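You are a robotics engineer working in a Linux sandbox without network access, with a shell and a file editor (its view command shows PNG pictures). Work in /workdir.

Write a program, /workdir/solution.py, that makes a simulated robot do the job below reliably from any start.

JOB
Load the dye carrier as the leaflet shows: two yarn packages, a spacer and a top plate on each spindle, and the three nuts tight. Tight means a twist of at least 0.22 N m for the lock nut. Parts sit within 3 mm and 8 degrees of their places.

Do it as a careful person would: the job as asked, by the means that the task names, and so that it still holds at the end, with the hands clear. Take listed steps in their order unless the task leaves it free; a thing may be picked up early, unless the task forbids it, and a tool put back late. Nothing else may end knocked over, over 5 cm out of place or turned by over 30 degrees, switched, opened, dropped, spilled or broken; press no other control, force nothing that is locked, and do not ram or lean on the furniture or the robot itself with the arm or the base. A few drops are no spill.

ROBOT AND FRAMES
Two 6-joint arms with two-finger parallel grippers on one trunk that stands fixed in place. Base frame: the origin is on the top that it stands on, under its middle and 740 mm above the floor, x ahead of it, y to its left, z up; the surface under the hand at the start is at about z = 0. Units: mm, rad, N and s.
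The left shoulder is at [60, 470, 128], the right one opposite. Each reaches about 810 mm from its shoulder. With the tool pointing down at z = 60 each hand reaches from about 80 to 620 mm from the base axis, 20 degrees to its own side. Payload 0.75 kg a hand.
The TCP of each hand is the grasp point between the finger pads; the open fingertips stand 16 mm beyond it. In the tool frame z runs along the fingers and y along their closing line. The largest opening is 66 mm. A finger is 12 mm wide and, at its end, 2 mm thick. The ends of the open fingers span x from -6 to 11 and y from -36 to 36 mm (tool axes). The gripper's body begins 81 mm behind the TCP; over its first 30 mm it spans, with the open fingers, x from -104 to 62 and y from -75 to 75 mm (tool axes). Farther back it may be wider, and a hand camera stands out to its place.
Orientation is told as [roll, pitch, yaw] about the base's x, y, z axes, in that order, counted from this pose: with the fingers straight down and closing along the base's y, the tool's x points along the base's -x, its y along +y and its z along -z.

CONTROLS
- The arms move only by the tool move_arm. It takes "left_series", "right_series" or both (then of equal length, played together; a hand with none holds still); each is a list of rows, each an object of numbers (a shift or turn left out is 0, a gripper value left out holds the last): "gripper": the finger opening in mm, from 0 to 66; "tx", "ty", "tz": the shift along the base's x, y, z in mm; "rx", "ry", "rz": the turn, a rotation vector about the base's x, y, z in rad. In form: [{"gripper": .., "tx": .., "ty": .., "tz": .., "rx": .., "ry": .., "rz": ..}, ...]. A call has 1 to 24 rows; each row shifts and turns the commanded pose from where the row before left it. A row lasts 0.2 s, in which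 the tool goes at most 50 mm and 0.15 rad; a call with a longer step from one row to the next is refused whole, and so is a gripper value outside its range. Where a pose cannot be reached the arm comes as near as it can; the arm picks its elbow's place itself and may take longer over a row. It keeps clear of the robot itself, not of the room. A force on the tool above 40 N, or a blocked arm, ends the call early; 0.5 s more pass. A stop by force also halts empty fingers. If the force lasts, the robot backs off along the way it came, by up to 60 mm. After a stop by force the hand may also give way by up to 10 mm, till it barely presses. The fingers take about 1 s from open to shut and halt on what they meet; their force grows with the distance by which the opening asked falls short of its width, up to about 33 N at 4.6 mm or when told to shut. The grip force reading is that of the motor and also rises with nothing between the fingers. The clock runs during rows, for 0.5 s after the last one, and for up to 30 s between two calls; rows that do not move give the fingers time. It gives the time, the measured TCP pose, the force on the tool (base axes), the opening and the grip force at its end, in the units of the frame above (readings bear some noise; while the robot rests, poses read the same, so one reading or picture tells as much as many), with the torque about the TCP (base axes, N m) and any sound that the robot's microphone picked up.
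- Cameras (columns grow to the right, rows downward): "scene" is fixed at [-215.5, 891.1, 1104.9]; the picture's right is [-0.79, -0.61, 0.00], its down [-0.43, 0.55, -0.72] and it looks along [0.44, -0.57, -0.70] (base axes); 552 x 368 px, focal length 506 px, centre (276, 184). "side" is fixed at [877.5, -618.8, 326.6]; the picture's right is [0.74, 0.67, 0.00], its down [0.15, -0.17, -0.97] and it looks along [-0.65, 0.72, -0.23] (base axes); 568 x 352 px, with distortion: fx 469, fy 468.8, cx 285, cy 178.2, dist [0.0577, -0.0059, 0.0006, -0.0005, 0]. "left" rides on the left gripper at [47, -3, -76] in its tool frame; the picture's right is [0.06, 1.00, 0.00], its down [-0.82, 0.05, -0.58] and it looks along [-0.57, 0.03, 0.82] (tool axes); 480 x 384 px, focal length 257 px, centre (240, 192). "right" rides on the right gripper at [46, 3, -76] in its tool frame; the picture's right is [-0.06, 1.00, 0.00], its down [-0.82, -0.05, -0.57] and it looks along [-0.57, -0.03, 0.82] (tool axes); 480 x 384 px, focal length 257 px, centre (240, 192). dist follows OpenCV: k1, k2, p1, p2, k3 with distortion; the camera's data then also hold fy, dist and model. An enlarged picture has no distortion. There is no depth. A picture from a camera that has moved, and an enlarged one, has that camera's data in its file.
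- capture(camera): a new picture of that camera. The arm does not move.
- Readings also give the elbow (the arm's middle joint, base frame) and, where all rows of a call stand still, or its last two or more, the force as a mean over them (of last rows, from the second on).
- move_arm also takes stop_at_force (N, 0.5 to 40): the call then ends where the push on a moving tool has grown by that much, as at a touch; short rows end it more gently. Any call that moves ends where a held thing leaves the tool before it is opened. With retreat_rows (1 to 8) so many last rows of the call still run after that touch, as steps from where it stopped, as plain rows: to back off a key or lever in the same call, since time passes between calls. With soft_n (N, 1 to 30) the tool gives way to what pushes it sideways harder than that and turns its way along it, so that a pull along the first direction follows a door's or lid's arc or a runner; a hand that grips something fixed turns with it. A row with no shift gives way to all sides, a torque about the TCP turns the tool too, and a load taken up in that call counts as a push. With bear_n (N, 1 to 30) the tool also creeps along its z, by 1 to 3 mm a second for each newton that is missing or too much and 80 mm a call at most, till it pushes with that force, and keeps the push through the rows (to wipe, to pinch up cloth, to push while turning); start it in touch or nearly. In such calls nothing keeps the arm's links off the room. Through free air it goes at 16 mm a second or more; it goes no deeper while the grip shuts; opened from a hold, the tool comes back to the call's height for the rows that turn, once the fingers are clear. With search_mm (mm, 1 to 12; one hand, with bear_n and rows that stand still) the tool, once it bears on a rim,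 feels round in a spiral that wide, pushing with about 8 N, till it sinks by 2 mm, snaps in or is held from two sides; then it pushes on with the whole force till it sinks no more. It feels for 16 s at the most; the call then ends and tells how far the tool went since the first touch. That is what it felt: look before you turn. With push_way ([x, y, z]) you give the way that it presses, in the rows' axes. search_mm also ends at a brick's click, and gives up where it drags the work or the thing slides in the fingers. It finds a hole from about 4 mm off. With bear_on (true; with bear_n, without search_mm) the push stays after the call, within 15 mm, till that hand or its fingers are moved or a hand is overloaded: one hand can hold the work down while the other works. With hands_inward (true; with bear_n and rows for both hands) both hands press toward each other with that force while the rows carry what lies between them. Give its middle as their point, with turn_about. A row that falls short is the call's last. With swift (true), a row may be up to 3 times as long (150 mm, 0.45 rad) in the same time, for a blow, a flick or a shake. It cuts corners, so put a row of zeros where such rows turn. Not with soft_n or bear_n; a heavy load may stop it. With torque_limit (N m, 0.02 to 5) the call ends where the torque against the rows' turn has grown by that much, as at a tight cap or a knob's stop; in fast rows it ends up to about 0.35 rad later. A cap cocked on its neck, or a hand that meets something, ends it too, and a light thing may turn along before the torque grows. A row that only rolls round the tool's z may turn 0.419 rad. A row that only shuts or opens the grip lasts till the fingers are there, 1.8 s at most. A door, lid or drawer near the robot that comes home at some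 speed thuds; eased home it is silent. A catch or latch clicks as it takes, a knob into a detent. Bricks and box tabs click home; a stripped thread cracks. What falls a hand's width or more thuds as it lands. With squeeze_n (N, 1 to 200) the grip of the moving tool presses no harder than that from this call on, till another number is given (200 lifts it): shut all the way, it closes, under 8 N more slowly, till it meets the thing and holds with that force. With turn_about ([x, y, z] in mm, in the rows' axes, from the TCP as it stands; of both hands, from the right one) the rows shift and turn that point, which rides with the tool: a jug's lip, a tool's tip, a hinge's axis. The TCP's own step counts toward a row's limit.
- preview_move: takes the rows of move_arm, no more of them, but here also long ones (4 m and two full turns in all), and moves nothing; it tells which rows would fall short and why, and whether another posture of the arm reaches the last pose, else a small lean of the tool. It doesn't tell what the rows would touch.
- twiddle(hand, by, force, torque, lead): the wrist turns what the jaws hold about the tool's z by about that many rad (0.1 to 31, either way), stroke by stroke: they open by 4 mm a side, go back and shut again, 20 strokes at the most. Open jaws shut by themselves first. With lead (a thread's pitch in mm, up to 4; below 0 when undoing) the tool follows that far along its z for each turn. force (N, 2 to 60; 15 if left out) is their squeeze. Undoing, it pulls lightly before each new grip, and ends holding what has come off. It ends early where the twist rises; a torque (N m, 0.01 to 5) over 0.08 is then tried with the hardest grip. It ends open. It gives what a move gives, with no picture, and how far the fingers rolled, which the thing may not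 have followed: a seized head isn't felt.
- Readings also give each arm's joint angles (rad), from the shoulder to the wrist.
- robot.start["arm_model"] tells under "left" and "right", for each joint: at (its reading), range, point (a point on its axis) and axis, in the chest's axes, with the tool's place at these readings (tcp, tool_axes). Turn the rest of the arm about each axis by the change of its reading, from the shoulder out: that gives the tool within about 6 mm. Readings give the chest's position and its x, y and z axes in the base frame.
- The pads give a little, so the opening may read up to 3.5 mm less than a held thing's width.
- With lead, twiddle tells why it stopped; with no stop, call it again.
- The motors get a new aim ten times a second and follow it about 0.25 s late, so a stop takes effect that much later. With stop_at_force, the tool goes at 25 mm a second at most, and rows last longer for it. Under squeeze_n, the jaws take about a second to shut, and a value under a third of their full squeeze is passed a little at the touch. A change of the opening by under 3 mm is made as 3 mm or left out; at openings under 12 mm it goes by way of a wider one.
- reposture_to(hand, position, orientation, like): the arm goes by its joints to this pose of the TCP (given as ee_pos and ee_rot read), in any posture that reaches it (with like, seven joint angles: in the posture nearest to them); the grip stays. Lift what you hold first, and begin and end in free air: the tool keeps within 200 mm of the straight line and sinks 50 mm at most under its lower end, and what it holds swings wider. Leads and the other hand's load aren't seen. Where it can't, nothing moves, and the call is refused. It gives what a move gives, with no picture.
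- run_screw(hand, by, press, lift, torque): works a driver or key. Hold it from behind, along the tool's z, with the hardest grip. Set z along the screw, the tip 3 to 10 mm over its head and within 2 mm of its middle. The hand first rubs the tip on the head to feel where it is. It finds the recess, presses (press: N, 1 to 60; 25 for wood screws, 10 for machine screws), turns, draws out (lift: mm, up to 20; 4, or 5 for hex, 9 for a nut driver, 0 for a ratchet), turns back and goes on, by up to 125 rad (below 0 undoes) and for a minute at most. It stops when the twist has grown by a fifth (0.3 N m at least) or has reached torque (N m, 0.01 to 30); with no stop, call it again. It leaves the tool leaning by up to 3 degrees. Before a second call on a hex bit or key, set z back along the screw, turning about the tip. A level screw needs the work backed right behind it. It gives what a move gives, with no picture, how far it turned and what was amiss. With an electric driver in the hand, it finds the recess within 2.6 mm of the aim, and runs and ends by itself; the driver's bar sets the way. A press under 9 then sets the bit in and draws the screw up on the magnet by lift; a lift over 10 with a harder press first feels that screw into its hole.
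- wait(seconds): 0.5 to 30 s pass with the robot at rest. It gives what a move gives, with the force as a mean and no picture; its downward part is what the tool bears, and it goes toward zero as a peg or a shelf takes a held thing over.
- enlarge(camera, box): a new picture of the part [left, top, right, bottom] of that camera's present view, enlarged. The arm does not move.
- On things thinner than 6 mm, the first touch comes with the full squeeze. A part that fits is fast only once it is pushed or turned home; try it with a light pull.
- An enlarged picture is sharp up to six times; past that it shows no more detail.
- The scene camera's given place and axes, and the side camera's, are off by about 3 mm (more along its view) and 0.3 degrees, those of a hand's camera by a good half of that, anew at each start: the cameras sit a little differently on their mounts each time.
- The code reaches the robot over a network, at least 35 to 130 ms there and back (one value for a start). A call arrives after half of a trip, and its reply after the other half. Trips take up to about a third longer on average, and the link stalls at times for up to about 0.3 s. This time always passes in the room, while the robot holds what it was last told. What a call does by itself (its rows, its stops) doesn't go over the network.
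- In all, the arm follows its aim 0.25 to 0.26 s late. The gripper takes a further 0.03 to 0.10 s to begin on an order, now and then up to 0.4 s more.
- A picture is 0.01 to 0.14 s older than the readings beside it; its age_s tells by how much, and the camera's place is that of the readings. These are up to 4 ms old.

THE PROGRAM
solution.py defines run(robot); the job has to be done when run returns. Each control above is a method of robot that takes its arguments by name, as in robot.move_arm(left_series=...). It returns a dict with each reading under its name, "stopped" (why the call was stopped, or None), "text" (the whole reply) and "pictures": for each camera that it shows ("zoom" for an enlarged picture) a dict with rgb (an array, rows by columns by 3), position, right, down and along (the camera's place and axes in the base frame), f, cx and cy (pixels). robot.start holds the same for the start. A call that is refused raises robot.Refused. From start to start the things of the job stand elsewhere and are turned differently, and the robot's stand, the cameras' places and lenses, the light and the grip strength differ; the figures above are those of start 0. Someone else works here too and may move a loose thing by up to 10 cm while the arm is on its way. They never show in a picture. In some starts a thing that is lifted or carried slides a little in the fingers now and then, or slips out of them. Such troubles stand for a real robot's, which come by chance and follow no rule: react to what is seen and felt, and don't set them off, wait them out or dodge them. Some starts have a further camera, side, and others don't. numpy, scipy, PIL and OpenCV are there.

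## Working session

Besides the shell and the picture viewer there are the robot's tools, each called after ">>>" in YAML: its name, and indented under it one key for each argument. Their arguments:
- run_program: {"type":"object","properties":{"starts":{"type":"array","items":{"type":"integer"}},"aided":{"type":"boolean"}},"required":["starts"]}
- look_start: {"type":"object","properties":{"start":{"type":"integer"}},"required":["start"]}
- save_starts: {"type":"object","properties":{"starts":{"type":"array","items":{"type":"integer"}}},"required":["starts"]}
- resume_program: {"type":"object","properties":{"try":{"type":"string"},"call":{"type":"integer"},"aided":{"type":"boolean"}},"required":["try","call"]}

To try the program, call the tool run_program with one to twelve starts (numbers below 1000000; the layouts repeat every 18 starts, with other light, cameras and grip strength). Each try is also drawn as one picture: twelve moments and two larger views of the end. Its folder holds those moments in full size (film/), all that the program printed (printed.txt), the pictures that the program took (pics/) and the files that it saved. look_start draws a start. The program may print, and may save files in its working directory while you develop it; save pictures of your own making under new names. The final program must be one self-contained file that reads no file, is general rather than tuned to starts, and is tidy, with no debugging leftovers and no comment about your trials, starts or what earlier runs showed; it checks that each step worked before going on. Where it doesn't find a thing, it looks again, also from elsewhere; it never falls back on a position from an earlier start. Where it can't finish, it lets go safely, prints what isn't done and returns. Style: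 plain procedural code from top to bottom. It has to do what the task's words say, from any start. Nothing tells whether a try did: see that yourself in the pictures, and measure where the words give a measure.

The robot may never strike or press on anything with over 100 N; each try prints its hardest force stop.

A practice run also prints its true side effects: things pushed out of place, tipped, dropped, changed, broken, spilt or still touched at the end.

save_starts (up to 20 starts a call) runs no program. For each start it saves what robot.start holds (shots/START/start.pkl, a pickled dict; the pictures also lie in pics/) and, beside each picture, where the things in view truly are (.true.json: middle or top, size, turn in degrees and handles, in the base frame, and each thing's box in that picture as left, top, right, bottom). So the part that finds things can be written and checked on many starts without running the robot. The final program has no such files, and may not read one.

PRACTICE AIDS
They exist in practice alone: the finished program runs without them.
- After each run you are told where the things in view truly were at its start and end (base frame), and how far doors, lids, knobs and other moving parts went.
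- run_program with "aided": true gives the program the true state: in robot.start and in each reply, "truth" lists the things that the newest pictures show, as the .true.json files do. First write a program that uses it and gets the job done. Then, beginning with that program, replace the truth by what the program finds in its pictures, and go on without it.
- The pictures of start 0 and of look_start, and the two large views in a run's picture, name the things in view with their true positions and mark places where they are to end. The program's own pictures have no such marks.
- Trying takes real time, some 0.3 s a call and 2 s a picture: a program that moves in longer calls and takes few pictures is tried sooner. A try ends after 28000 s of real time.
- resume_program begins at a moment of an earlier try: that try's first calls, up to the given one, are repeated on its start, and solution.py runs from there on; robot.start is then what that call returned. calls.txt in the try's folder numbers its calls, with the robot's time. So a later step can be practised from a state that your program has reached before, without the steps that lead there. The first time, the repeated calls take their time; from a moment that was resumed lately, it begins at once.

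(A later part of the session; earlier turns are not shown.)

```bash
cd /workdir; sed -n 420,860p final_solution.py
```

```text
    tcp, axes, elbow, wrist = forward(hand, q)
    body, tips = HAND_BODY @ axes.T + tcp, fingers @ axes.T + tcp
    forearm = np.linspace(wrist, elbow, 12)
    return min(gap(body, cylinders), gap(tips, cylinders) + 2, gap(forearm, cylinders) - 35, body[:, 2].min() - 14)


def grip_on(part, tcp, axes):
    """A part's top and axis in the frame of a tool at this pose."""
    return {'kind': part['kind'], 'top': axes.T @ (part['top'] - tcp), 'axis': axes.T @ part['axis']}


def grip_width(grip):
    return HEIGHT[grip['kind']] - 1.5 if abs(grip['axis'][1]) > 0.8 else GRIP_WIDTH[grip['kind']]


def planned_grip(kind, tilt):
    """A part's top and axis in the tool frame, for a tool that leans so that its camera is over the bore."""
    if kind in PACKAGES:
        along, depth = max(47 / np.tan(tilt) - 76, -8), 12
    else:
        along, depth = 11, {'spacer': 0.5, 'plate': 0.5, 'nut': 3}[kind]
    axis = np.array([np.sin(tilt), 0, -np.cos(tilt)])
    return {'kind': kind, 'top': np.array([0, 0, along]) + depth * axis, 'axis': axis}


def pose_holding(grip, top, heading, axis=UP):
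    """The tool pose that has the gripped part's top and axis there, the fingers pointing along `heading`."""
    upright = turn_onto(grip['axis'], UP)
    axes = turn_onto(UP, axis) @ about_z(heading - np.arctan2(upright[1, 2], upright[0, 2])) @ upright
    return top - axes @ grip['top'], axes


def righting_pose(part, heading, tilt, roll):
    """The tool pose that closes on the middle of a part, however that lies; `roll` is about the part's axis."""
    kind, axis = part['kind'], part['axis']
    if norm(axis[:2]) > 0.2:
        heading += wrapped(4 * (np.arctan2(axis[1], axis[0]) - heading)) / 4
    along, depth = (7, HEIGHT[kind] / 2) if kind in PACKAGES else (11, 5 if kind == 'nut' else 2)
    axes = turn(roll * axis) @ tool_axes(heading, tilt)
    tcp = part['top'] - depth * axis - along * axes[:, 2]
    fingertips = tcp[2] + (finger_points(OPENING[kind]) @ axes[2]).min()
    return tcp + max(rim_points(part)[:, 2].min() + 2 - fingertips, 0) * UP, axes


def pose_over_part(grip, part, heading, height, back=0):
    """The tool pose for a grasp, drawn back from the part. A grip with a tilt is meant to stand it up."""
    if 'tilt' in grip:
        tcp, axes = righting_pose(part, heading, grip['tilt'], grip['roll'])
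        return tcp - height * axes[:, 2], axes
    top = part['top'] + height * part['axis'] - back * about_z(heading)[:, 0]
    return pose_holding(grip, top, heading, part['axis'])


def pose_over_spindle(grip, index, heading, height, back=0):
    top = np.r_[WORLD['spindles'][index], SPINDLE_TIP + height + HEIGHT[grip['kind']]]
    return pose_holding(grip, top - back * about_z(heading)[:, 0], heading)


def posture_cost(hand, q):
    """Zero for an easy posture, rising near full stretch, a straight wrist, a joint's stop or the arm's foot."""
    if q is None or limit_margin(hand, q) < 0.05 or elbow_bend(hand, q) < 0.25 or q[4] < 0.2 or abs(q[3]) > 2:
        return np.inf
    tcp, _, _, wrist = forward(hand, q)
    line = np.linspace(tcp, wrist, 6) - ARM[hand]['shoulder']
    from_foot = np.hypot(np.hypot(*line[:, :2].T), np.maximum(line[:, 2] + 20, 0)).min()
    return (40 * max(0.65 - elbow_bend(hand, q), 0) + 25 * max(0.6 - q[4], 0)
            + 60 * max(0.15 - limit_margin(hand, q), 0) + 2 * max(155 - from_foot, 0))


def shunning(heading, shunned):
    """A cost for having the fingers close along the same line as in an attempt that failed."""
    return sum(40 * np.cos(heading - other) ** 12 for other in shunned)


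def plan_release(hand, grip, index, shunned=()):
    """The best way to bring a part down on a spindle: (cost, heading, height of its top at release)."""
    kind, place = grip['kind'], WORLD['spindles'][index]
    outward = np.arctan2(*(place - ARM[hand]['shoulder'][:2])[::-1])
    cylinders, fingers = obstacles(), finger_points(OPENING[kind])
    own = np.hypot(*(cylinders[:, :2] - place).T) < 1
    cylinders = cylinders[~own | (cylinders[:, 2] < 10)]
    best = (np.inf, None, None)
    for swerve in np.radians([10, 14, 20, 28, 36, 44, 52, 60, 70, 80]):
        for heading in (outward + swerve, outward - swerve):
            way = [inverse(hand, *pose_over_spindle(grip, index, heading, *offset))
                   for offset in ((HOVER + 8,), BESIDE_SPINDLE)]
            cost = max(posture_cost(hand, q) for q in way)
            if cost == np.inf or np.ptp(way, axis=0)[5] > 1:
                continue
            cost += 4 * swerve + shunning(heading, shunned)
            for height in np.arange(SEATED_TOP[kind], SPINDLE_TIP + HEIGHT[kind] - 8, 5):
                if cost + 0.25 * (height - SEATED_TOP[kind]) >= best[0]:
                    break
                q = inverse(hand, *pose_holding(grip, np.r_[place, height], heading))
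                if posture_cost(hand, q) < np.inf and clearance(hand, q, cylinders, fingers) > 7:
                    best = (cost + 0.25 * (height - SEATED_TOP[kind]), heading, height)
    return best


def plan_grasp(hand, grip, part, wrist_roll, headings):
    """The best heading to grip a part from: (cost, heading)."""
    cylinders, fingers = obstacles(part), finger_points(OPENING[part['kind']])
    closing = np.vstack([fingers, finger_points(grip_width(grip))])
    best = (np.inf, None)
    for heading in headings:
        way = [inverse(hand, *pose_over_part(grip, part, heading, *offset)) for offset in ((0,), (LIFT,), BESIDE_PART)]
        cost = max(posture_cost(hand, q) for q in way)
        if cost == np.inf or np.ptp(way, axis=0)[5] > 1:
            continue
        q = way[0]
        cost += 1.2 * abs(q[5] - wrist_roll) + 2 * abs(q[3]) + shunning(heading, part.get('shunned', ()))
        tcp, axes, _, wrist = forward(hand, q)
        cost += 0.3 * max(wrist[0] - max(part['top'][0], 380), 0)
        cost += 4 * max(4 - gap(closing @ axes.T + tcp, WORLD['rims']), 0)
        if cost < best[0]:
            room = min(clearance(hand, q, cylinders, fingers) for q in way)
            cost += 2 * max(12 - room, 0) if room > 3 else np.inf
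            best = min(best, (cost, heading), key=lambda choice: choice[0])
    return best


def plan_transfer(kind, index):
    """The cheapest way to take a loose part to a spindle: (cost, hand, part, grip, heading of the grasp)."""
    best = (np.inf, None, None, None, None)
    for hand in HANDS:
        side = np.sign(ARM[hand]['shoulder'][1])
        for tilt in (30, 33, 36, 39, 42):
            grip = planned_grip(kind, np.radians(tilt))
            cost, heading, height = plan_release(hand, grip, index)
            cost += 0.7 * (tilt - 30)
            for part in WORLD['loose']:
                across = 10 * (side * part['top'][1] < 0)
                if part['kind'] == kind and not toppled(part) and cost + across < best[0]:
                    q = inverse(hand, *pose_holding(grip, np.r_[WORLD['spindles'][index], height], heading))
                    extra, grasp = plan_grasp(hand, grip, part, q[5], np.radians(np.arange(0, 360, 7.5)))
                    if cost + across + extra < best[0]:
                        best = (cost + across + extra, hand, part, grip, grasp)
    return best


def resting_tilts(grip):
    """The ways to set a gripped part down, the best first: (cost, tilt of the tool, height of the TCP).

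    It had best stand upright; failing that, it may lie on its side.
    """
    low_points, ways = np.vstack([rim_points(grip), finger_points(0)]), []
    for tilt in TILTS:
        upward = tool_axes(0, tilt)[2]
        height = 1 - (low_points @ upward).min()
        lean = np.degrees(np.arccos(np.clip(grip['axis'] @ upward, -1, 1)))
        lean, allowed = (min(lean, 180 - lean), 7) if grip['kind'] in PACKAGES else (lean, 22)
        if height + (HAND_BODY @ upward).min() > 18 and (lean < allowed or abs(lean - 90) < 13):
            ways.append((lean if lean < allowed else LYING_COST + abs(lean - 90) + 5 * abs(tilt), tilt, height))
    return sorted(ways)


def righting_grasps(part):
    """Headings, tilts and rolls to try. A lying package can also be taken by its ends, or more from one side."""
    axis = part['axis']
    facing = np.arctan2(axis[1], axis[0])
    if norm(axis[:2]) <= 0.2:
        grasps = [(heading, 0) for heading in np.radians(np.arange(0, 360, 15))]
    elif part['kind'] in PACKAGES and abs(axis[2]) < 0.3:
        grasps = [(facing + end, roll) for end in (0, np.pi) for roll in (0, -0.22, 0.22, -0.4, 0.4)]
        grasps += [(facing + side * np.pi / 2, 0) for side in (-1, 1)]
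    else:
        grasps = [(facing, 0), (facing + np.pi, 0)]
    return [(heading, tilt, roll) for heading, roll in grasps for tilt in TILTS]


def plan_righting(parts, cost_limit=np.inf):
    """The cheapest grasp for setting one of the parts down better: (cost, hand, part, grip, heading)."""
    best = (cost_limit, None, None, None, None)
    for part in parts:
        for heading, tilt, roll in righting_grasps(part):
            grip = dict(grip_on(part, *righting_pose(part, heading, tilt, roll)), tilt=tilt, roll=roll)
            cost = 5 * abs(tilt) + 30 * abs(roll) + min(resting_tilts(grip), default=[np.inf])[0]
            for hand in HANDS if cost < best[0] else []:
                extra = plan_grasp(hand, grip, part, 0, [heading])[0]
                if cost + extra < best[0]:
                    best = (cost + extra, hand, part, grip, heading)
    return best


def resting_poses(hand, tilt, height):
    """Tool poses for setting the held part on a bare spot of the table, the handiest first."""
    cylinders, fingers = obstacles(), finger_points(66)
    spots = sorted(WORLD['bare'], key=lambda spot: norm(spot - (250, 0.5 * ARM[hand]['shoulder'][1])))
    poses = []
    for rank, spot in enumerate([spot for spot in spots if gap(np.r_[spot, 0][None], cylinders) > 55][:80:4]):
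        for heading in np.radians(np.arange(0, 360, 15)):
            tcp, axes = np.r_[spot, height], tool_axes(heading, tilt)
            way = [inverse(hand, tcp + rise * UP, axes) for rise in (0, LIFT)]
            cost = max(posture_cost(hand, q) for q in way)
            if cost < 10 and clearance(hand, way[0], cylinders, fingers) > 3:
                poses.append((cost + 0.3 * rank + np.abs(way[1] - true_joints(hand)).sum(), tcp, axes))
    return [pose[1:] for pose in sorted(poses, key=lambda pose: pose[0])]


def plan_rest(hand):
    """How to set the held part down, or None. One that has to lie is laid ready for being stood up, if it can be."""
    grip = ARM[hand]['held']
    for cost, tilt, height in resting_tilts(grip):
        poses = resting_poses(hand, tilt, height)
        for tcp, axes in poses if cost >= LYING_COST else []:
            part = {'kind': grip['kind'], 'top': tcp + axes @ grip['top'], 'axis': axes @ grip['axis']}
            if plan_righting([part], 35)[1]:
                return tcp, axes
        if poses:
            return poses[0]
    return None


def path_risk(hand, a, b):
    """How much the joints' straight way from a to b grazes things, given that the arm may sag."""
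    arm = ARM[hand]
    cylinders, points = obstacles() + (0, 0, 0, 16), finger_points(arm['opening'])
    if arm['held']:
        kind, top, axis = (arm['held'][key] for key in ('kind', 'top', 'axis'))
        rim = np.vstack([circle(top - depth * axis, axis, share * RADIUS[kind], 16)
                         for depth in (0, HEIGHT[kind] / 2, HEIGHT[kind]) for share in (0.3, 0.65, 1)])
        points = np.vstack([points, rim])
    return sum(max(12 - clearance(hand, q, cylinders, points), 0) ** 2 for q in joint_line(a, b, 0.04))


def circle(centre, axis, radius, count):
    angles = np.arange(count) * 2 * np.pi / count
    return centre + radius * np.c_[np.cos(angles), np.sin(angles), 0 * angles] @ turn_onto(UP, axis).T


def raised(hand, q, height):
    """The pose q with its TCP at least that high, drawn toward the shoulder if the arm is too short."""
    tcp, axes = forward(hand, q)[:2]
    inward = unit(np.r_[ARM[hand]['shoulder'][:2] - tcp[:2], 0])
    for back in range(0, 200, 10):
        high = inverse(hand, np.r_[tcp[:2], max(tcp[2], height)] + back * inward, axes, q)
        if high is not None and elbow_bend(hand, high) > 0.3:
            limits = ARM[hand]['limits'] + ARM[hand]['offsets'][:, None]
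            return np.clip(high, limits[:, 0] + 0.04, limits[:, 1] - 0.04)
    return q


def travel(robot, hand, goal):
    """Go to the true joint vector `goal`, over raised way points where the direct way is not clear."""
    start = true_joints(hand)
    routes = [[goal]]
    for height in (170, 240, 280, 320):
        first, last = raised(hand, start, height), raised(hand, goal, height)
        routes += [[first, goal], [last, goal], [first, last, goal]]
    best = (np.inf, None)
    for route in sorted(routes, key=len):
        if best[0] > 10 * len(route):
            risk = 10 * len(route) + sum(path_risk(hand, a, b) for a, b in zip([start] + route, route))
            best = min(best, (risk, route), key=lambda choice: choice[0])
    return all(move_joints(robot, hand, q) for q in best[1])


# ---------------------------------------------------------------- pictures

BLURS = (8.0, 4.0, 2.0, 1.0)


def make_view(hand, picture):
    """A hand camera's picture with the arm's state, the pixels free of the fingers and its edges."""
    arm = ARM[hand]
    tcp, axes = forward(hand, arm['joints'])[:2]
    given = Rotation.from_matrix(np.c_[picture['right'], picture['down'], picture['along']]).as_matrix()
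    view = {'hand': hand, 'joints': arm['joints'].copy(), 'slack': arm['slack'],
            'mount': (axes.T @ (picture['position'] - tcp), axes.T @ given),
            'rgb': np.asarray(picture['rgb'], np.float32), 'f': picture['f'],
            'centre': np.array([picture['cx'], picture['cy']]) - 0.5}
    view['free'] = np.ones(view['rgb'].shape[:2], np.float32)
    fingers = (finger_points(arm['opening']) - view['mount'][0]) @ view['mount'][1]
    for points in (fingers[0::2], fingers[1::2]):
        points = points[points[:, 2] > 8]
        pixels = view['centre'] + view['f'] * points[:, :2] / points[:, 2:]
        cv2.fillConvexPoly(view['free'], cv2.convexHull(pixels.astype(np.int32)), 0)
    view['edges'] = edge_fields(view['rgb'], view['free'])
    place_camera(view)
    return view


def place_camera(view):
    """Set the camera's true place and axes from the arm's present calibration."""
    arm = ARM[view['hand']]
    q = view['joints'] + arm['offsets'] - [arm['backlash'] * view['slack'], 0, 0, 0, 0, 0]
    tcp, axes = view['tool'] = forward(view['hand'], q)[:2]
    view['eye'] = tcp + axes @ (view['mount'][0] + arm['mount'][:3])
    view['axes'] = axes @ view['mount'][1] @ turn(arm['mount'][3:])


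def project(view, points):
    local = (points - view['eye']) @ view['axes']
    return view['centre'] + view['f'] * local[..., :2] / np.maximum(local[..., 2:], 1e-3)


def point_at_height(view, pixel, height):
    ray = view['axes'] @ np.r_[(pixel - view['centre']) / view['f'], 1]
    return view['eye'] + ray * (height - view['eye'][2]) / ray[2]


def sample(image, pixels):
    pixels = np.clip(pixels, -9, 9000).astype(np.float32)
    return cv2.remap(image, pixels if pixels.ndim == 3 else pixels[None], None, cv2.INTER_LINEAR)


def edge_fields(rgb, free):
    """Thinned colour edges as vectors of their doubled angle, blurred from coarse to fine."""
    smooth = cv2.GaussianBlur(rgb, (0, 0), 0.8)
    dx, dy = (cv2.Scharr(smooth, -1, *way) / 32 for way in ((1, 0), (0, 1)))
    cos, sin = (dx * dx - dy * dy).mean(axis=2), 2 * (dx * dy).mean(axis=2)
    power = np.hypot(cos, sin) + 1e-6
    angle = np.arctan2(sin, cos) / 2
    pixels = np.dstack(np.indices(power.shape)[::-1])
    across = np.dstack([np.cos(angle), np.sin(angle)])
    ridge = (power >= sample(power, pixels + across)) & (power > sample(power, pixels - across))
    strength = np.sqrt(power)
    weight = ridge * free * strength / (strength + 2 + 3 * np.median(strength))
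    field = np.dstack([cos, sin]) * (weight / power)[..., None]
    return {blur: cv2.GaussianBlur(field, (0, 0), blur) * np.float32(2.5 * blur) for blur in BLURS}


# ---------------------------------------------------------------- fitting shapes to edges
# A shape is a list of upright tubes (x, y, bore, radius, low, high) and of circles (x, y, z, radius).

PROFILE = {
    'cotton': [(12.5, 0.3, 4), (24, 4, 56), (27, 7, 53)],
    'polyester': [(12.5, 0.3, 4), (24, 4, 40), (27, 7, 37)],
    'spacer': [(23, 0.5, 9.5)],
    'plate': [(11.85, 0.3, 11), (25, 11, 12.5)],
    'nut': [(14.35, 0.5, 10), (9.5, 10, 14.7)],
}
BORE = {'cotton': 6.5, 'polyester': 6.5, 'spacer': 6.5, 'plate': 6.5, 'nut': 5.4}
CHAMFER = {'cotton': 1.2, 'polyester': 1.2, 'spacer': 1.0, 'plate': 0.5, 'nut': 0.85}
RIM = ([(0, 0, -1, CARRIER_RADIUS, 4, 24)], [])
WASHER = ([(0, 0, -1, 14, -3, 0), (0, 0, -1, 6, 0, 20)], [(0, 0, -7, 26)])
TIP = ([(0, 0, -1, 5, -23, -1)], [(0, 0, 0, 4)])
UPTURNED_NECK = ([], [(0, 0, 4.2, 9.5)])


def part_shape(kind, x=0, y=0, z=0):
    bore, chamfer = BORE[kind], CHAMFER[kind]
    tubes = [(x, y, bore, radius, z - low, z - high) for radius, high, low in PROFILE[kind]]
    return tubes, [(x, y, z, bore + chamfer), (x, y, z - chamfer, bore), (x, y, z + chamfer - HEIGHT[kind], bore)]


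def spindle_offsets(yaw):
    return circle(np.zeros(3), UP, SPINDLE_CIRCLE, 3) @ about_z(yaw).T


def joined(shapes):
    return [tube for shape in shapes for tube in shape[0]], [ring for shape in shapes for ring in shape[1]]


def spindle_shape(stack, x=0, y=0):
    bare = ([(x, y, -1, 14, 28, 31), (x, y, -1, 6, 31, 157), (x, y, -1, 5, 157, SPINDLE_TIP - 1)],
            [(x, y, 24, 26), (x, y, SPINDLE_TIP, 4)])
    return joined([bare] + [part_shape(kind, x, y, top) for kind, top in stack.items()])


def carrier_shape():
    return joined([RIM] + [spindle_shape(stack, x, y) for (x, y, _), stack in zip(spindle_offsets(0), WORLD['stacks'])])


def unhidden(points, eye, tubes):
    """Which points can be seen from the eye past all the tubes."""
    seen = np.ones(len(points), bool)
    rays = eye - points
    for x, y, bore, radius, low, high in tubes:
        shares = np.clip(np.sort((np.array([low, high]) - points[:, 2:]) / (rays[:, 2:] + 1e-9), axis=1), 0, 1)
        start = points[:, :2] - (x, y)
        nearest = -(start * rays[:, :2]).sum(axis=1) / ((rays[:, :2] ** 2).sum(axis=1) + 1e-9)
        apart = [np.hypot(*(start + share[:, None] * rays[:, :2]).T)
                 for share in (np.clip(nearest, *shares.T), *shares.T)]
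        seen &= ~((shares[:, 1] > shares[:, 0] + 1e-4) & (apart[0] < radius - 0.02)
                  & (np.maximum(*apart[1:]) > bore + 0.02))
    return seen


def outline(shape, eye):
    """Points and directions of the shape's edges that can be seen from the eye, in the shape's frame."""
    tubes, circles = shape
    points, ways = [], []
    for x, y, z, radius in circles + [(x, y, z, radius) for x, y, _, radius, *ends in tubes for z in ends]:
        rim = circle(np.zeros(3), UP, 1, int(10 * np.sqrt(radius)))
        points.append((x, y, z) + radius * rim)
        ways.append(np.cross(UP, rim))
    for x, y, _, radius, low, high in tubes:
        away, count = norm(eye[:2] - (x, y)), int((high - low) / 4)
        if away > radius and count:
            for side in (-1, 1):
                angle = np.arctan2(eye[1] - y, eye[0] - x) + side * np.arccos(radius / away)
                foot = (x, y, 0) + radius * about_z(angle)[:, 0]
                points.append(foot + np.linspace(low, high, count + 2)[1:-1, None] * UP)
                ways.append(np.tile(UP, (count, 1)))
    points, ways = np.vstack(points), np.vstack(ways)
    seen = unhidden(points, eye, tubes)
    return points[seen], ways[seen]


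def edge_match(views, shape, place, frame, steps, blur):
    """The summed edge strength along the shape for each step (shift, turn), its points in sight and in all."""
    total, in_sight, count = np.zeros(len(steps)), 0, 0
    turns = Rotation.from_rotvec(steps[:, 3:]).as_matrix() @ frame
    middle = steps.mean(axis=0)
    for view in views:
        points, ways = outline(shape, (view['eye'] - place - middle[:3]) @ turn(middle[3:]) @ frame)
        to_camera = (turns.transpose(0, 2, 1) @ view['axes']).astype(np.float32)
        local = points.astype(np.float32) @ to_camera + ((place + steps[:, None, :3] - view['eye']) @ view['axes'])
        flat = local[..., :2] / np.maximum(local[..., 2:], 1)
        pixels = view['centre'] + view['f'] * flat
        way = ways @ to_camera.mean(axis=0)
        way = way[:, :2] - flat.mean(axis=0) * way[:, 2:]
        angle = 2 * np.arctan2(way[:, 1], way[:, 0])
        field = sample(view['edges'][blur], pixels)
        total -= field[..., 0] @ np.cos(angle) + field[..., 1] @ np.sin(angle)
        in_sight += sample(view['free'], pixels.mean(axis=0)).sum()
        count += len(points)
    return total, in_sight, count


def fit_shape(views, shape, place, frame, spread, count=240):
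    """Search about a pose, `spread` wide in each of its six numbers, for the best match with the edges.

    Gives the place, the frame, the mean edge strength of the points in sight and their share of all.
    """
    spread = np.asarray(spread, float)
    reach = max(norm(spread[:2]) * view['f'] / norm(place - view['eye']) for view in views)
    random = np.random.default_rng(0)
    mean, root = np.zeros(6), np.eye(6)
    for blur in [blur for blur in BLURS if blur < max(reach / 2, 2.1)]:
        for _ in range(4):
            draws = random.standard_normal((count // 2, 6)) @ root.T
            draws = mean + np.vstack([draws, -draws])
            score = edge_match(views, shape, place, frame, draws * spread, blur)[0]
            best = draws[np.argsort(0.3 * (draws ** 2).sum(axis=1) - score)[:count // 10]]
            root = np.linalg.cholesky((best - mean).T @ (best - mean) / len(best) + 0.05 * root @ root.T)
            mean = best.mean(axis=0)
    step = mean * spread
    score, in_sight, points = edge_match(views, shape, place, frame, step[None], BLURS[-1])
    return place + step[:3], turn(step[3:]) @ frame, score[0] / max(in_sight, 1), in_sight / max(points, 1)
```

```bash
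cd /workdir; sed -n 860,1310p final_solution.py
```

```text
    return place + step[:3], turn(step[3:]) @ frame, score[0] / max(in_sight, 1), in_sight / max(points, 1)


def fit_part(views, kind, top, axis=UP, shift=3.0, rise=3.0, lean=0.12, count=240):
    spread = [shift, shift, rise, lean, lean, 0]
    top, frame, quality, in_sight = fit_shape(views, part_shape(kind), top, turn_onto(UP, axis), spread, count)
    return {'kind': kind, 'top': top, 'axis': frame[:, 2], 'quality': quality, 'in_sight': in_sight}


# ---------------------------------------------------------------- finding parts by colour

def ramp(value, low, high):
    return np.clip((value - low) / (high - low), 0, 1)


def colour_rings(view, kind):
    """What a part looks like from above, as (likeness of each pixel, inner radius, outer radius)."""
    red, green, blue = view['rgb'].transpose(2, 0, 1) / 255
    light = view['rgb'].max(axis=2) / 255
    is_red = ramp((red - np.maximum(green, blue)) / (light + 0.08), 0.2, 0.35)
    is_blue = ramp((blue - np.maximum(red, green)) / (light + 0.08), 0.15, 0.3)
    is_pale = ramp(red, 0.3, 0.45) * (1 - is_blue)
    if kind == 'cotton':
        return [(is_red, 7, 12), (is_pale * (1 - is_red), 15, 23)]
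    if kind == 'polyester':
        return [(is_blue, 7, 12), (is_pale, 15, 23)]
    if kind == 'spacer':
        is_dark = (1 - ramp(light, 0.42, 0.55)) * (1 - is_blue) * (1 - ramp(green - red, 0.05, 0.1))
        return [(is_dark, 9, 21), (np.maximum(is_blue, ramp(light, 0.35, 0.5)), 26, 31)]
    is_hole = np.maximum(is_blue, ramp(cv2.dilate(light, np.ones((15, 15))) - light, 0.08, 0.2))
    is_gold = ramp((np.minimum(red, 1.25 * green) - blue) / (light + 0.08), 0.3, 0.45)
    if kind == 'plate':
        is_metal = is_pale * (1 - is_red) * (1 - is_gold)
        return [(is_metal, 8, 11), (is_metal, 12, 19), (is_hole, 0, 4)]
    is_gold = np.maximum(is_gold, ramp(green, 0.95, 0.99))
    return [(is_gold, 7, 13), (1 - is_gold, 18, 22)]


def colour_candidates(view, kind):
    """Places in the work area where the colours fit a part that stands on a tray or on the table."""
    cell = 1.5
    grid = np.stack(np.broadcast_arrays(np.arange(20, 600, cell)[:, None], np.arange(-560, 560, cell),
                                        HEIGHT[kind] + TRAY_FLOOR - 1), axis=-1)
    pixels = project(view, grid)
    free, likeness = sample(view['free'], pixels), 1
    for image, inner, outer in colour_rings(view, kind):
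        half = int(outer / cell) + 1
        radii = cell * np.hypot(*np.mgrid[-half:half + 1, -half:half + 1])
        ring = ((radii >= inner) & (radii <= outer)).astype(np.float32)
        ring /= ring.sum()
        likeness *= (cv2.filter2D(sample(image, pixels) * free, -1, ring)
                     / np.maximum(cv2.filter2D(free, -1, ring), 0.7))
    likeness = cv2.GaussianBlur(likeness, (0, 0), 1)
    found = []
    while likeness.max() > 0.62 and len(found) < 12:
        i, j = np.unravel_index(likeness.argmax(), likeness.shape)
        found.append(grid[i, j])
        cv2.circle(likeness, (int(j), int(i)), 16, 0, -1)
    return found


def sight_parts(view):
    """The loose parts in a picture, as sightings (view, kind, pixel of the top's middle)."""
    fits = [fit_part([view], kind, top, shift=2, rise=6, count=120)
            for kind in ORDER if missing(kind) for top in colour_candidates(view, kind)]
    return [(view, part['kind'], project(view, part['top']))
            for part in fits if part['quality'] > 0.38 and part['in_sight'] > 0.6]


def bright_spots(views, kind):
    """Places clear of all known things where something of a part's size and colour stands out."""
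    cell, radius = 3, RADIUS[kind]
    grid = np.stack(np.broadcast_arrays(np.arange(20.0, 600, cell)[:, None], np.arange(-620, 620, cell), radius), -1)
    total = looks = 0
    for view in views:
        image = view['rgb'].min(axis=2) if kind == 'polyester' else view['rgb'][..., 0] - view['rgb'][..., 2]
        pixels = project(view, grid)
        looks += sample(view['free'], pixels)
        total += sample(view['free'] * np.maximum(image, 0), pixels)
    near, round_about = (cv2.GaussianBlur(total, (0, 0), size) / (cv2.GaussianBlur(looks, (0, 0), size) + 0.01)
                         for size in (0.4 * radius / cell, 1.2 * radius / cell))
    contrast = (near - round_about) * (looks > 0.9)
    for x, y, size, _ in obstacles():
        contrast[np.hypot(grid[..., 0] - x, grid[..., 1] - y) < size + 0.4 * radius] = 0
    spots = []
    while contrast.max() > 8 and len(spots) < 10:
        i, j = np.unravel_index(contrast.argmax(), contrast.shape)
        spots.append(grid[i, j])
        cv2.circle(contrast, (int(j), int(i)), int(1.5 * radius / cell), 0, -1)
    return spots


def fit_toppled_part(views, kind, spot):
    """Try every way in which a part can lie near the spot, and refine the best of them."""
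    shifts = RADIUS[kind] * np.linspace(-0.5, 0.5, 9)
    steps = np.array([(x, y, z, 0, 0, 0) for x in shifts for y in shifts for z in (0, TRAY_FLOOR)])
    guesses = []
    for lean in np.radians(TOPPLED_LEANS[kind]):
        for heading in np.radians(np.arange(0, 360 if lean < np.pi else 1, 12)):
            frame = about_z(heading) @ about_y(lean)
            top = np.r_[spot[:2], 0] + HEIGHT[kind] / 2 * frame[:, 2]
            top[2] -= rim_points({'kind': kind, 'top': top, 'axis': frame[:, 2]})[:, 2].min()
            score, in_sight, _ = edge_match(views, part_shape(kind), top, frame, steps, 2.0)
            guesses.append((score.max() / max(in_sight, 1), top + steps[score.argmax(), :3], frame[:, 2]))
    best = sorted(guesses, key=lambda guess: -guess[0])[:5]
    return max((fit_part(views, kind, top, axis, 2, 2, 0.12) for _, top, axis in best), key=lambda fit: fit['quality'])


def missing(kind):
    return sum(kind not in stack for stack in WORLD['stacks'])


def find_carrier(views, near_yaw):
    """Search the work area for the carrier's rim, then for its turn: (middle, yaw, quality)."""
    spindle = spindle_shape(min(WORLD['stacks'], key=len))
    yaws = near_yaw + np.radians(np.arange(-60, 60, 2))
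    steps = np.array([(x, y, 0, 0, 0, 0) for x in range(-220, 221, 4) for y in range(-180, 181, 4)], float)
    around = np.array([320.0, 20.0, 0.0])
    score = edge_match(views, RIM, around, np.eye(3), steps, 2.0)[0]
    fits = []
    for _ in range(2):
        step = steps[score.argmax()]
        score[np.abs(steps - step).max(axis=1) < 20] = -np.inf
        feet = np.pad(np.vstack([spindle_offsets(yaw) for yaw in yaws]), ((0, 0), (0, 3)))
        match = edge_match(views, spindle, around + step[:3], np.eye(3), feet, 2.0)[0].reshape(-1, 3).sum(axis=1)
        fits.append(fit_carrier(views, around + step[:3], yaws[match.argmax()]))
    return max(fits, key=lambda fit: fit[2])


def fit_carrier(views, middle, yaw, shift=3.0, spin=0.04):
    middle, frame, quality, in_sight = fit_shape(views, carrier_shape(), middle, about_z(yaw),
                                                 [shift, shift, 0, 0, 0, spin], 120)
    return middle, yaw + turn_vector(frame @ about_z(-yaw))[2], quality * min(in_sight * len(views) / 0.15, 1)


# ---------------------------------------------------------------- calibration
# The joints' true zeros, the waist's backlash and the cameras' mounts are found from the way the
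# same things lie in pictures taken from different postures.

CALIBRATION_SPREAD = np.r_[[0.04] * 6, [2.0] * 3, [0.004] * 3, 0.005]


def apply_calibration(numbers, views):
    for arm, own in zip(ARM.values(), numbers[:26].reshape(2, 13) * CALIBRATION_SPREAD):
        arm['offsets'], arm['mount'], arm['backlash'] = own[:6], own[6:12], own[12]
    for view in views:
        place_camera(view)


def softened(errors):
    """Residuals whose squares grow only with the logarithm, so that a false match does little harm."""
    size = (errors ** 2).sum(axis=-1, keepdims=True) / 6 + 1e-12
    return (errors * np.sqrt(np.log1p(size) / size)).ravel()


def sighted_place(sighting):
    view, kind, pixel = sighting
    return point_at_height(view, pixel, HEIGHT[kind] + TRAY_FLOOR)


def matching_pairs(first, second):
    """Pairs of sightings of the same parts in two pictures, by the shift that matches the most."""
    pairs = [(a, b) for a in first for b in second if a[1] == b[1]]
    shifts = np.array([sighted_place(a) - sighted_place(b) for a, b in pairs]).reshape(-1, 3)
    groups = [np.linalg.norm(shifts - shift, axis=1) < 14 for shift in shifts]
    worth = [group.sum() - (norm(shift) / 45) ** 2 for group, shift in zip(groups, shifts)]
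    if not pairs or max(worth) < 1.5:
        return []
    return [pair for pair, agrees in zip(pairs, groups[np.argmax(worth)]) if agrees]


def clusters(sightings):
    """Sightings grouped by part, the best attested first."""
    groups = []
    for sighting in sightings:
        for group in groups:
            if group[0][1] == sighting[1] and norm(sighted_place(group[0]) - sighted_place(sighting)) < 20:
                group.append(sighting)
                break
        else:
            groups.append([sighting])
    return sorted(groups, key=len, reverse=True)


def align_views(views, seen):
    """A first calibration that makes the pictures agree on where the parts stand."""
    pairs = [pair for i, first in enumerate(seen) for second in seen[:i] for pair in matching_pairs(first, second)]
    sightings = {id(sighting): sighting for pair in pairs for sighting in pair}

    def residuals(numbers, scale):
        apply_calibration(numbers, views)
        places = {key: sighted_place(sighting) for key, sighting in sightings.items()}
        return np.r_[numbers, softened(np.array([places[id(a)] - places[id(b)] for a, b in pairs]) / scale)]

    numbers = np.zeros(26)
    for scale in (15, 4):
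        numbers = least_squares(residuals, numbers, args=(scale,), max_nfev=8).x
    apply_calibration(numbers, views)
    return numbers


def carrier_marks(middle, yaw):
    """The middles of the three washers, then the three spindle tips."""
    return np.vstack([middle + spindle_offsets(yaw) + height * UP for height in (SEATED_TOP['washer'], SPINDLE_TIP)])


def sight_carrier_marks(view, middle, yaw):
    found = []
    for index, mark in enumerate(carrier_marks(middle, yaw)):
        if sample(view['free'], project(view, mark[None])).min() == 1:
            shape = WASHER if index < 3 else TIP
            place, _, quality, in_sight = fit_shape([view], shape, mark, np.eye(3), [2, 2, 0, 0, 0, 0], 80)
            if quality > 0.3 and in_sight > 0.7:
                found.append((view, index, project(view, place)))
    return found


def adjust_bundle(numbers, views, groups, carrier, marks):
    """Fit the calibration, the parts' places and the carrier's to all sightings together."""
    heights = np.array([HEIGHT[group[0][1]] + TRAY_FLOOR for group in groups])
    rows = [(view, 6 + index, pixel) for index, group in enumerate(groups) for view, _, pixel in group] + marks
    per_view = [(view, [row[1] for row in rows if row[0] is view],
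                 np.array([row[2] for row in rows if row[0] is view]).reshape(-1, 2)) for view in views]

    def residuals(unknown, scale):
        apply_calibration(unknown, views)
        tops = unknown[29:].reshape(-1, 3)
        places = np.vstack([carrier_marks(np.r_[unknown[26:28], 0], unknown[28]), tops])
        errors = np.vstack([project(view, places[indices]) - pixels for view, indices, pixels in per_view])
        return np.r_[unknown[:26], (unknown[26:29] - first_guess) / (100, 100, 1), softened(errors / scale),
                     softened((tops[:, 2:] - heights[:, None]) / (2 * scale))]

    tops = [np.median([sighted_place(sighting) for sighting in group], axis=0) for group in groups]
    first_guess = np.r_[carrier[0][:2], carrier[1]]
    unknown = np.r_[numbers, first_guess, np.ravel(tops)]
    for scale in (5, 1.5, 0.3):
        unknown = least_squares(residuals, unknown, args=(scale,), max_nfev=12).x
    apply_calibration(unknown, views)
    return unknown[:26], (np.r_[unknown[26:28], 0], unknown[28])


def calibrate(views, seen):
    """Calibrate both arms on the survey's pictures. Gives the carrier's middle and yaw, or None.

    Each hand finds the carrier by itself; making the two agree ties the arms together.
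    """
    by_hand = [[view for view in views if view['hand'] == hand] for hand in HANDS]
    if sum(map(len, seen)) < 20 or min(map(len, by_hand)) < 4:
        return None
    numbers, carrier, marks = align_views(views, seen), (np.zeros(3), 0), []
    for stage in range(3):
        groups, marks = [group for group in clusters(sum(seen, [])) if len(group) > 1], []
        for own in by_hand if stage else []:
            *carrier, quality = find_carrier(own, carrier[1]) if stage == 1 else fit_carrier(own, *carrier)
            if quality < 0.2:
                return None
            marks += [mark for view in own for mark in sight_carrier_marks(view, *carrier)]
        numbers, carrier = adjust_bundle(numbers, views, groups, carrier, marks)
    return carrier if fit_carrier(views, *carrier)[2] > 0.33 else None


# ---------------------------------------------------------------- keeping track of things

def look(robot, hand, box=None):
    """A picture from the hand's camera, or an enlarged part of one, once the arm has stopped swaying."""
    take_readings(robot.wait(seconds=0.5))
    if box is None:
        return make_view(hand, robot.capture(camera=hand)['pictures'][hand])
    return make_view(hand, robot.enlarge(camera=hand, box=box)['pictures']['zoom'])


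def shows(view, point):
    return sample(view['free'], project(view, point[None])).min() == 1


def set_carrier(middle, yaw):
    WORLD['carrier'] = (middle, yaw)
    WORLD['spindles'] = (middle + spindle_offsets(yaw))[:, :2]
    WORLD['carrier_seen'] = True


def fit_near(views, part, shifts):
    return max((fit_part(views, part['kind'], part['top'], part['axis'], shift, shift, 0.03 + 0.025 * shift)
                for shift in shifts), key=lambda fit: fit['quality'])


def fit_loose_part(views, part, shifts):
    """A part is taken to stand flat unless a lean fits clearly better. A nut that shows its neck is upside down."""
    leaning = fit_near(views, part, shifts)
    if toppled(part) and toppled(leaning):
        return leaning
    flat = fit_part(views, part['kind'], leaning['top'], UP, 1.5, 2, 0.003)
    fit = leaning if leaning['quality'] > flat['quality'] + (0.06 if part['kind'] == 'nut' else 0.02) else flat
    if part['kind'] == 'nut':
        frame = turn_onto(UP, fit['axis'])
        neck, in_sight, _ = edge_match(views, UPTURNED_NECK, fit['top'], frame, np.zeros((1, 6)), 1.0)
        if neck[0] > 0.2 * max(in_sight, 10):
            fit.update(top=fit['top'] - 10.5 * fit['axis'], axis=-fit['axis'])
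    return fit


def map_loose_parts(views, seen):
    """Keep the best attested parts of each kind, as many as the carrier still lacks."""
    found = []
    for group in clusters(sum(seen, [])):
        top = np.median([sighted_place(sighting) for sighting in group], axis=0)
        if norm((top - WORLD['carrier'][0])[:2]) > CARRIER_RADIUS:
            showing = [view for view in views if shows(view, top)] or [group[0][0]]
            part = fit_loose_part(showing, {'kind': group[0][1], 'top': top, 'axis': UP}, (3,))
            found.append((part['quality'] * min(len(group), 3), part))
    ranked = [part for _, part in sorted(found, key=lambda entry: -entry[0]) if part['quality'] > 0.3]
    WORLD['loose'] = [part for kind in ORDER
                      for part in [part for part in ranked if part['kind'] == kind][:missing(kind)]]


def map_toppled_parts(views, kind):
    """Where too few parts of a kind are clearly seen to stand, look for some that have fallen over."""
    unsure = [part for part in WORLD['loose'] if part['kind'] == kind and part['quality'] < 0.48]
    WORLD['loose'] = [part for part in WORLD['loose'] if part['kind'] != kind or part['quality'] >= 0.48]
    lacking = missing(kind) - sum(part['kind'] == kind for part in WORLD['loose'])
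    found = [(part['quality'] + 0.04, part) for part in unsure]
    for spot in bright_spots(views, kind) if lacking else []:
        showing = [view for view in views if shows(view, spot)]
        if len(showing) > 1:
            part = fit_toppled_part(showing, kind, spot)
            found.append((part['quality'] * min(len(showing) * part['in_sight'] / 2.5, 1), part))
    taken = []
    for worth, part in sorted(found, key=lambda entry: -entry[0]):
        if worth > 0.32 and all(norm(middle_of(part) - middle_of(other)) > RADIUS[kind] for other in taken):
            taken.append(part)
    WORLD['loose'] += taken[:lacking]


def map_table(views):
    """Note where the cloth lies, where the trays' rims run and which spots of the table are bare."""
    cell, corner = 4, np.array([40, -660])
    grid = np.stack(np.broadcast_arrays(np.arange(corner[0], 620.0, cell)[:, None],
                                        np.arange(corner[1], 660, cell), 8), axis=-1)
    looks = cloth = tray = 0
    for view in views:
        red, green, blue = view['rgb'].transpose(2, 0, 1)
        pixels = project(view, grid)
        looks += sample(view['free'], pixels)
        cloth += sample(view['free'] * ((green > 1.4 * red + 5) & (green > 0.85 * blue)), pixels)
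        tray += sample(view['free'] * (blue > 1.3 * np.maximum(red, green)), pixels)
    cloth, tray = cloth > 0.6 * looks + 0.1, np.uint8(tray > 0.4 * looks + 0.1)
    rims = []
    for contour in cv2.findContours(tray, cv2.RETR_EXTERNAL, cv2.CHAIN_APPROX_SIMPLE)[0]:
        if cv2.contourArea(contour) * cell ** 2 > 150 ** 2:
            box = corner + cell * cv2.boxPoints(cv2.minAreaRect(contour))[:, ::-1]
            rims += [(x, y, 3, 12) for a, b in zip(box, np.roll(box, 1, axis=0)) for x, y in np.linspace(a, b, 60)]
    bare = cv2.erode(np.uint8((looks > 0.9) & ~cloth & (tray == 0) & (grid[..., 0] < 460)), np.ones((25, 25))) > 0
    WORLD['rims'] = np.reshape(rims, (-1, 4))
    WORLD['clutter'] = [(x, y, 15, 60) for x, y, _ in grid[::4, ::4][cloth[::4, ::4]]]
    WORLD['bare'] = grid[::4, ::4][bare[::4, ::4]][:, :2]


def confirmed(view, part, least_quality):
    """Do the edges and the colour of the part's top agree with the picture? A nut's top may glare white."""
    image, _, outer = colour_rings(view, part['kind'])[0]
    if part['kind'] == 'nut':
        green = view['rgb'][..., 1]
        image = np.maximum(image, ramp(green / np.percentile(green, 99.9), 0.88, 0.94))
    pixels = project(view, circle(part['top'], part['axis'], min(outer - 1, 17), 36))
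    free = sample(view['free'], pixels)
    return part['quality'] > least_quality and (sample(image, pixels) * free).sum() > 0.5 * max(free.sum(), 8)


def recognised(view, fit, expected, least_quality):
    """Is the fit the expected part? The top of a toppled one may face away, so its edges alone have to do."""
    return confirmed(view, fit, least_quality) or toppled(expected) and fit['quality'] > 0.22


def held_part(hand):
    """The part in the hand, placed in the base frame."""
    tcp, axes = tool_pose(hand)
    held = ARM[hand]['held']
    return {'kind': held['kind'], 'top': tcp + axes @ held['top'], 'axis': axes @ held['axis']}


def held_bottom(hand):
    part = held_part(hand)
    return part['top'] - HEIGHT[part['kind']] * part['axis']


def measure_held(view, shifts=(1.5, 5)):
    """Find how the part sits in the fingers now. False if it isn't seen there."""
    hand, (tcp, axes) = view['hand'], view['tool']
    fit = fit_near([view], held_part(hand), shifts)
    if not recognised(view, fit, held_part(hand), 0.28):
        return False
    ARM[hand]['held'] = grip_on(fit, tcp, axes)
    return True


def only(view, free):
    return dict(view, free=free, edges=edge_fields(view['rgb'], free))


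def past_held_part(view):
    """The view with the held part blanked out."""
    hull = cv2.convexHull(project(view, rim_points(held_part(view['hand']), 1)).astype(np.int32))
    return only(view, cv2.fillConvexPoly(view['free'].copy(), hull, 0))


def track_carrier(view):
    """Correct the carrier's place from a picture. False if it isn't seen near where it was.

    A picture of one spindle says little of the carrier's turn, so a new turn has to fit clearly better.
    """
    middle, yaw, quality = fit_carrier([view], *WORLD['carrier'], 2.5, 0.004)
    for spread in ((3, 0.04), (7, 0.1)):
        if quality < 0.45:
            turned = fit_carrier([view], *WORLD['carrier'], *spread)
            if turned[2] > quality + 0.05:
                middle, yaw, quality = turned
    jump = np.linalg.norm((middle + spindle_offsets(yaw))[:, :2] - WORLD['spindles'], axis=1).max()
    found = quality > np.interp(jump, (3, 12), (0.26, 0.38))
    if found:
        set_carrier(middle, yaw)
    return found


def tip_through_bore(view, index):
    """Where the spindle's tip is seen through the bore of the held part, or None."""
    part = held_part(view['hand'])
    window = view['free'].copy()
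    for depth in (1, HEIGHT[part['kind']] - 1):
        rim = circle(part['top'] - depth * part['axis'], part['axis'], BORE[part['kind']] - 0.3, 40)
        window *= cv2.fillConvexPoly(np.zeros_like(window), np.round(project(view, rim)).astype(np.int32), 1)
    through = [only(view, window)]
    below = [part_shape(kind, z=top - SPINDLE_TIP) for kind, top in WORLD['stacks'][index].items()][-1:]
    expected = np.r_[WORLD['spindles'][index], SPINDLE_TIP]
    tip = fit_shape(through, joined([TIP] + below), expected, np.eye(3), [2, 2, 2, 0.005, 0.005, 0], 400)[0]
    rings = ([], [(0, 0, 0, 4), (0, 0, -1, 5)])
    _, _, quality, share = fit_shape(through, rings, tip, np.eye(3), [0.2, 0.2, 1, 0, 0, 0], 80)
    return tip if quality > 0.3 and share > 0.25 else None


def seen_on_spindle(views, kind, index):
    """Do the pictures show such a part on the spindle?"""
    fits = [fit_part(views, kind, np.r_[WORLD['spindles'][index], height], UP, 0.7, 3, 0.02, 120)
            for height in np.arange(SEATED_TOP[kind], SPINDLE_TIP + HEIGHT[kind], 8)]
    fit = max(fits, key=lambda fit: fit['quality'])
    return any(confirmed(view, fit, 0.25) for view in views)


# ---------------------------------------------------------------- looking round
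# Poses for either hand: x, distance to its own side, z, heading toward the middle and tilt in degrees.

SURVEY = [(210, 320, 260, 0, -15), (290, 270, 290, -60, -35), (360, 390, 290, -60, -35),
```

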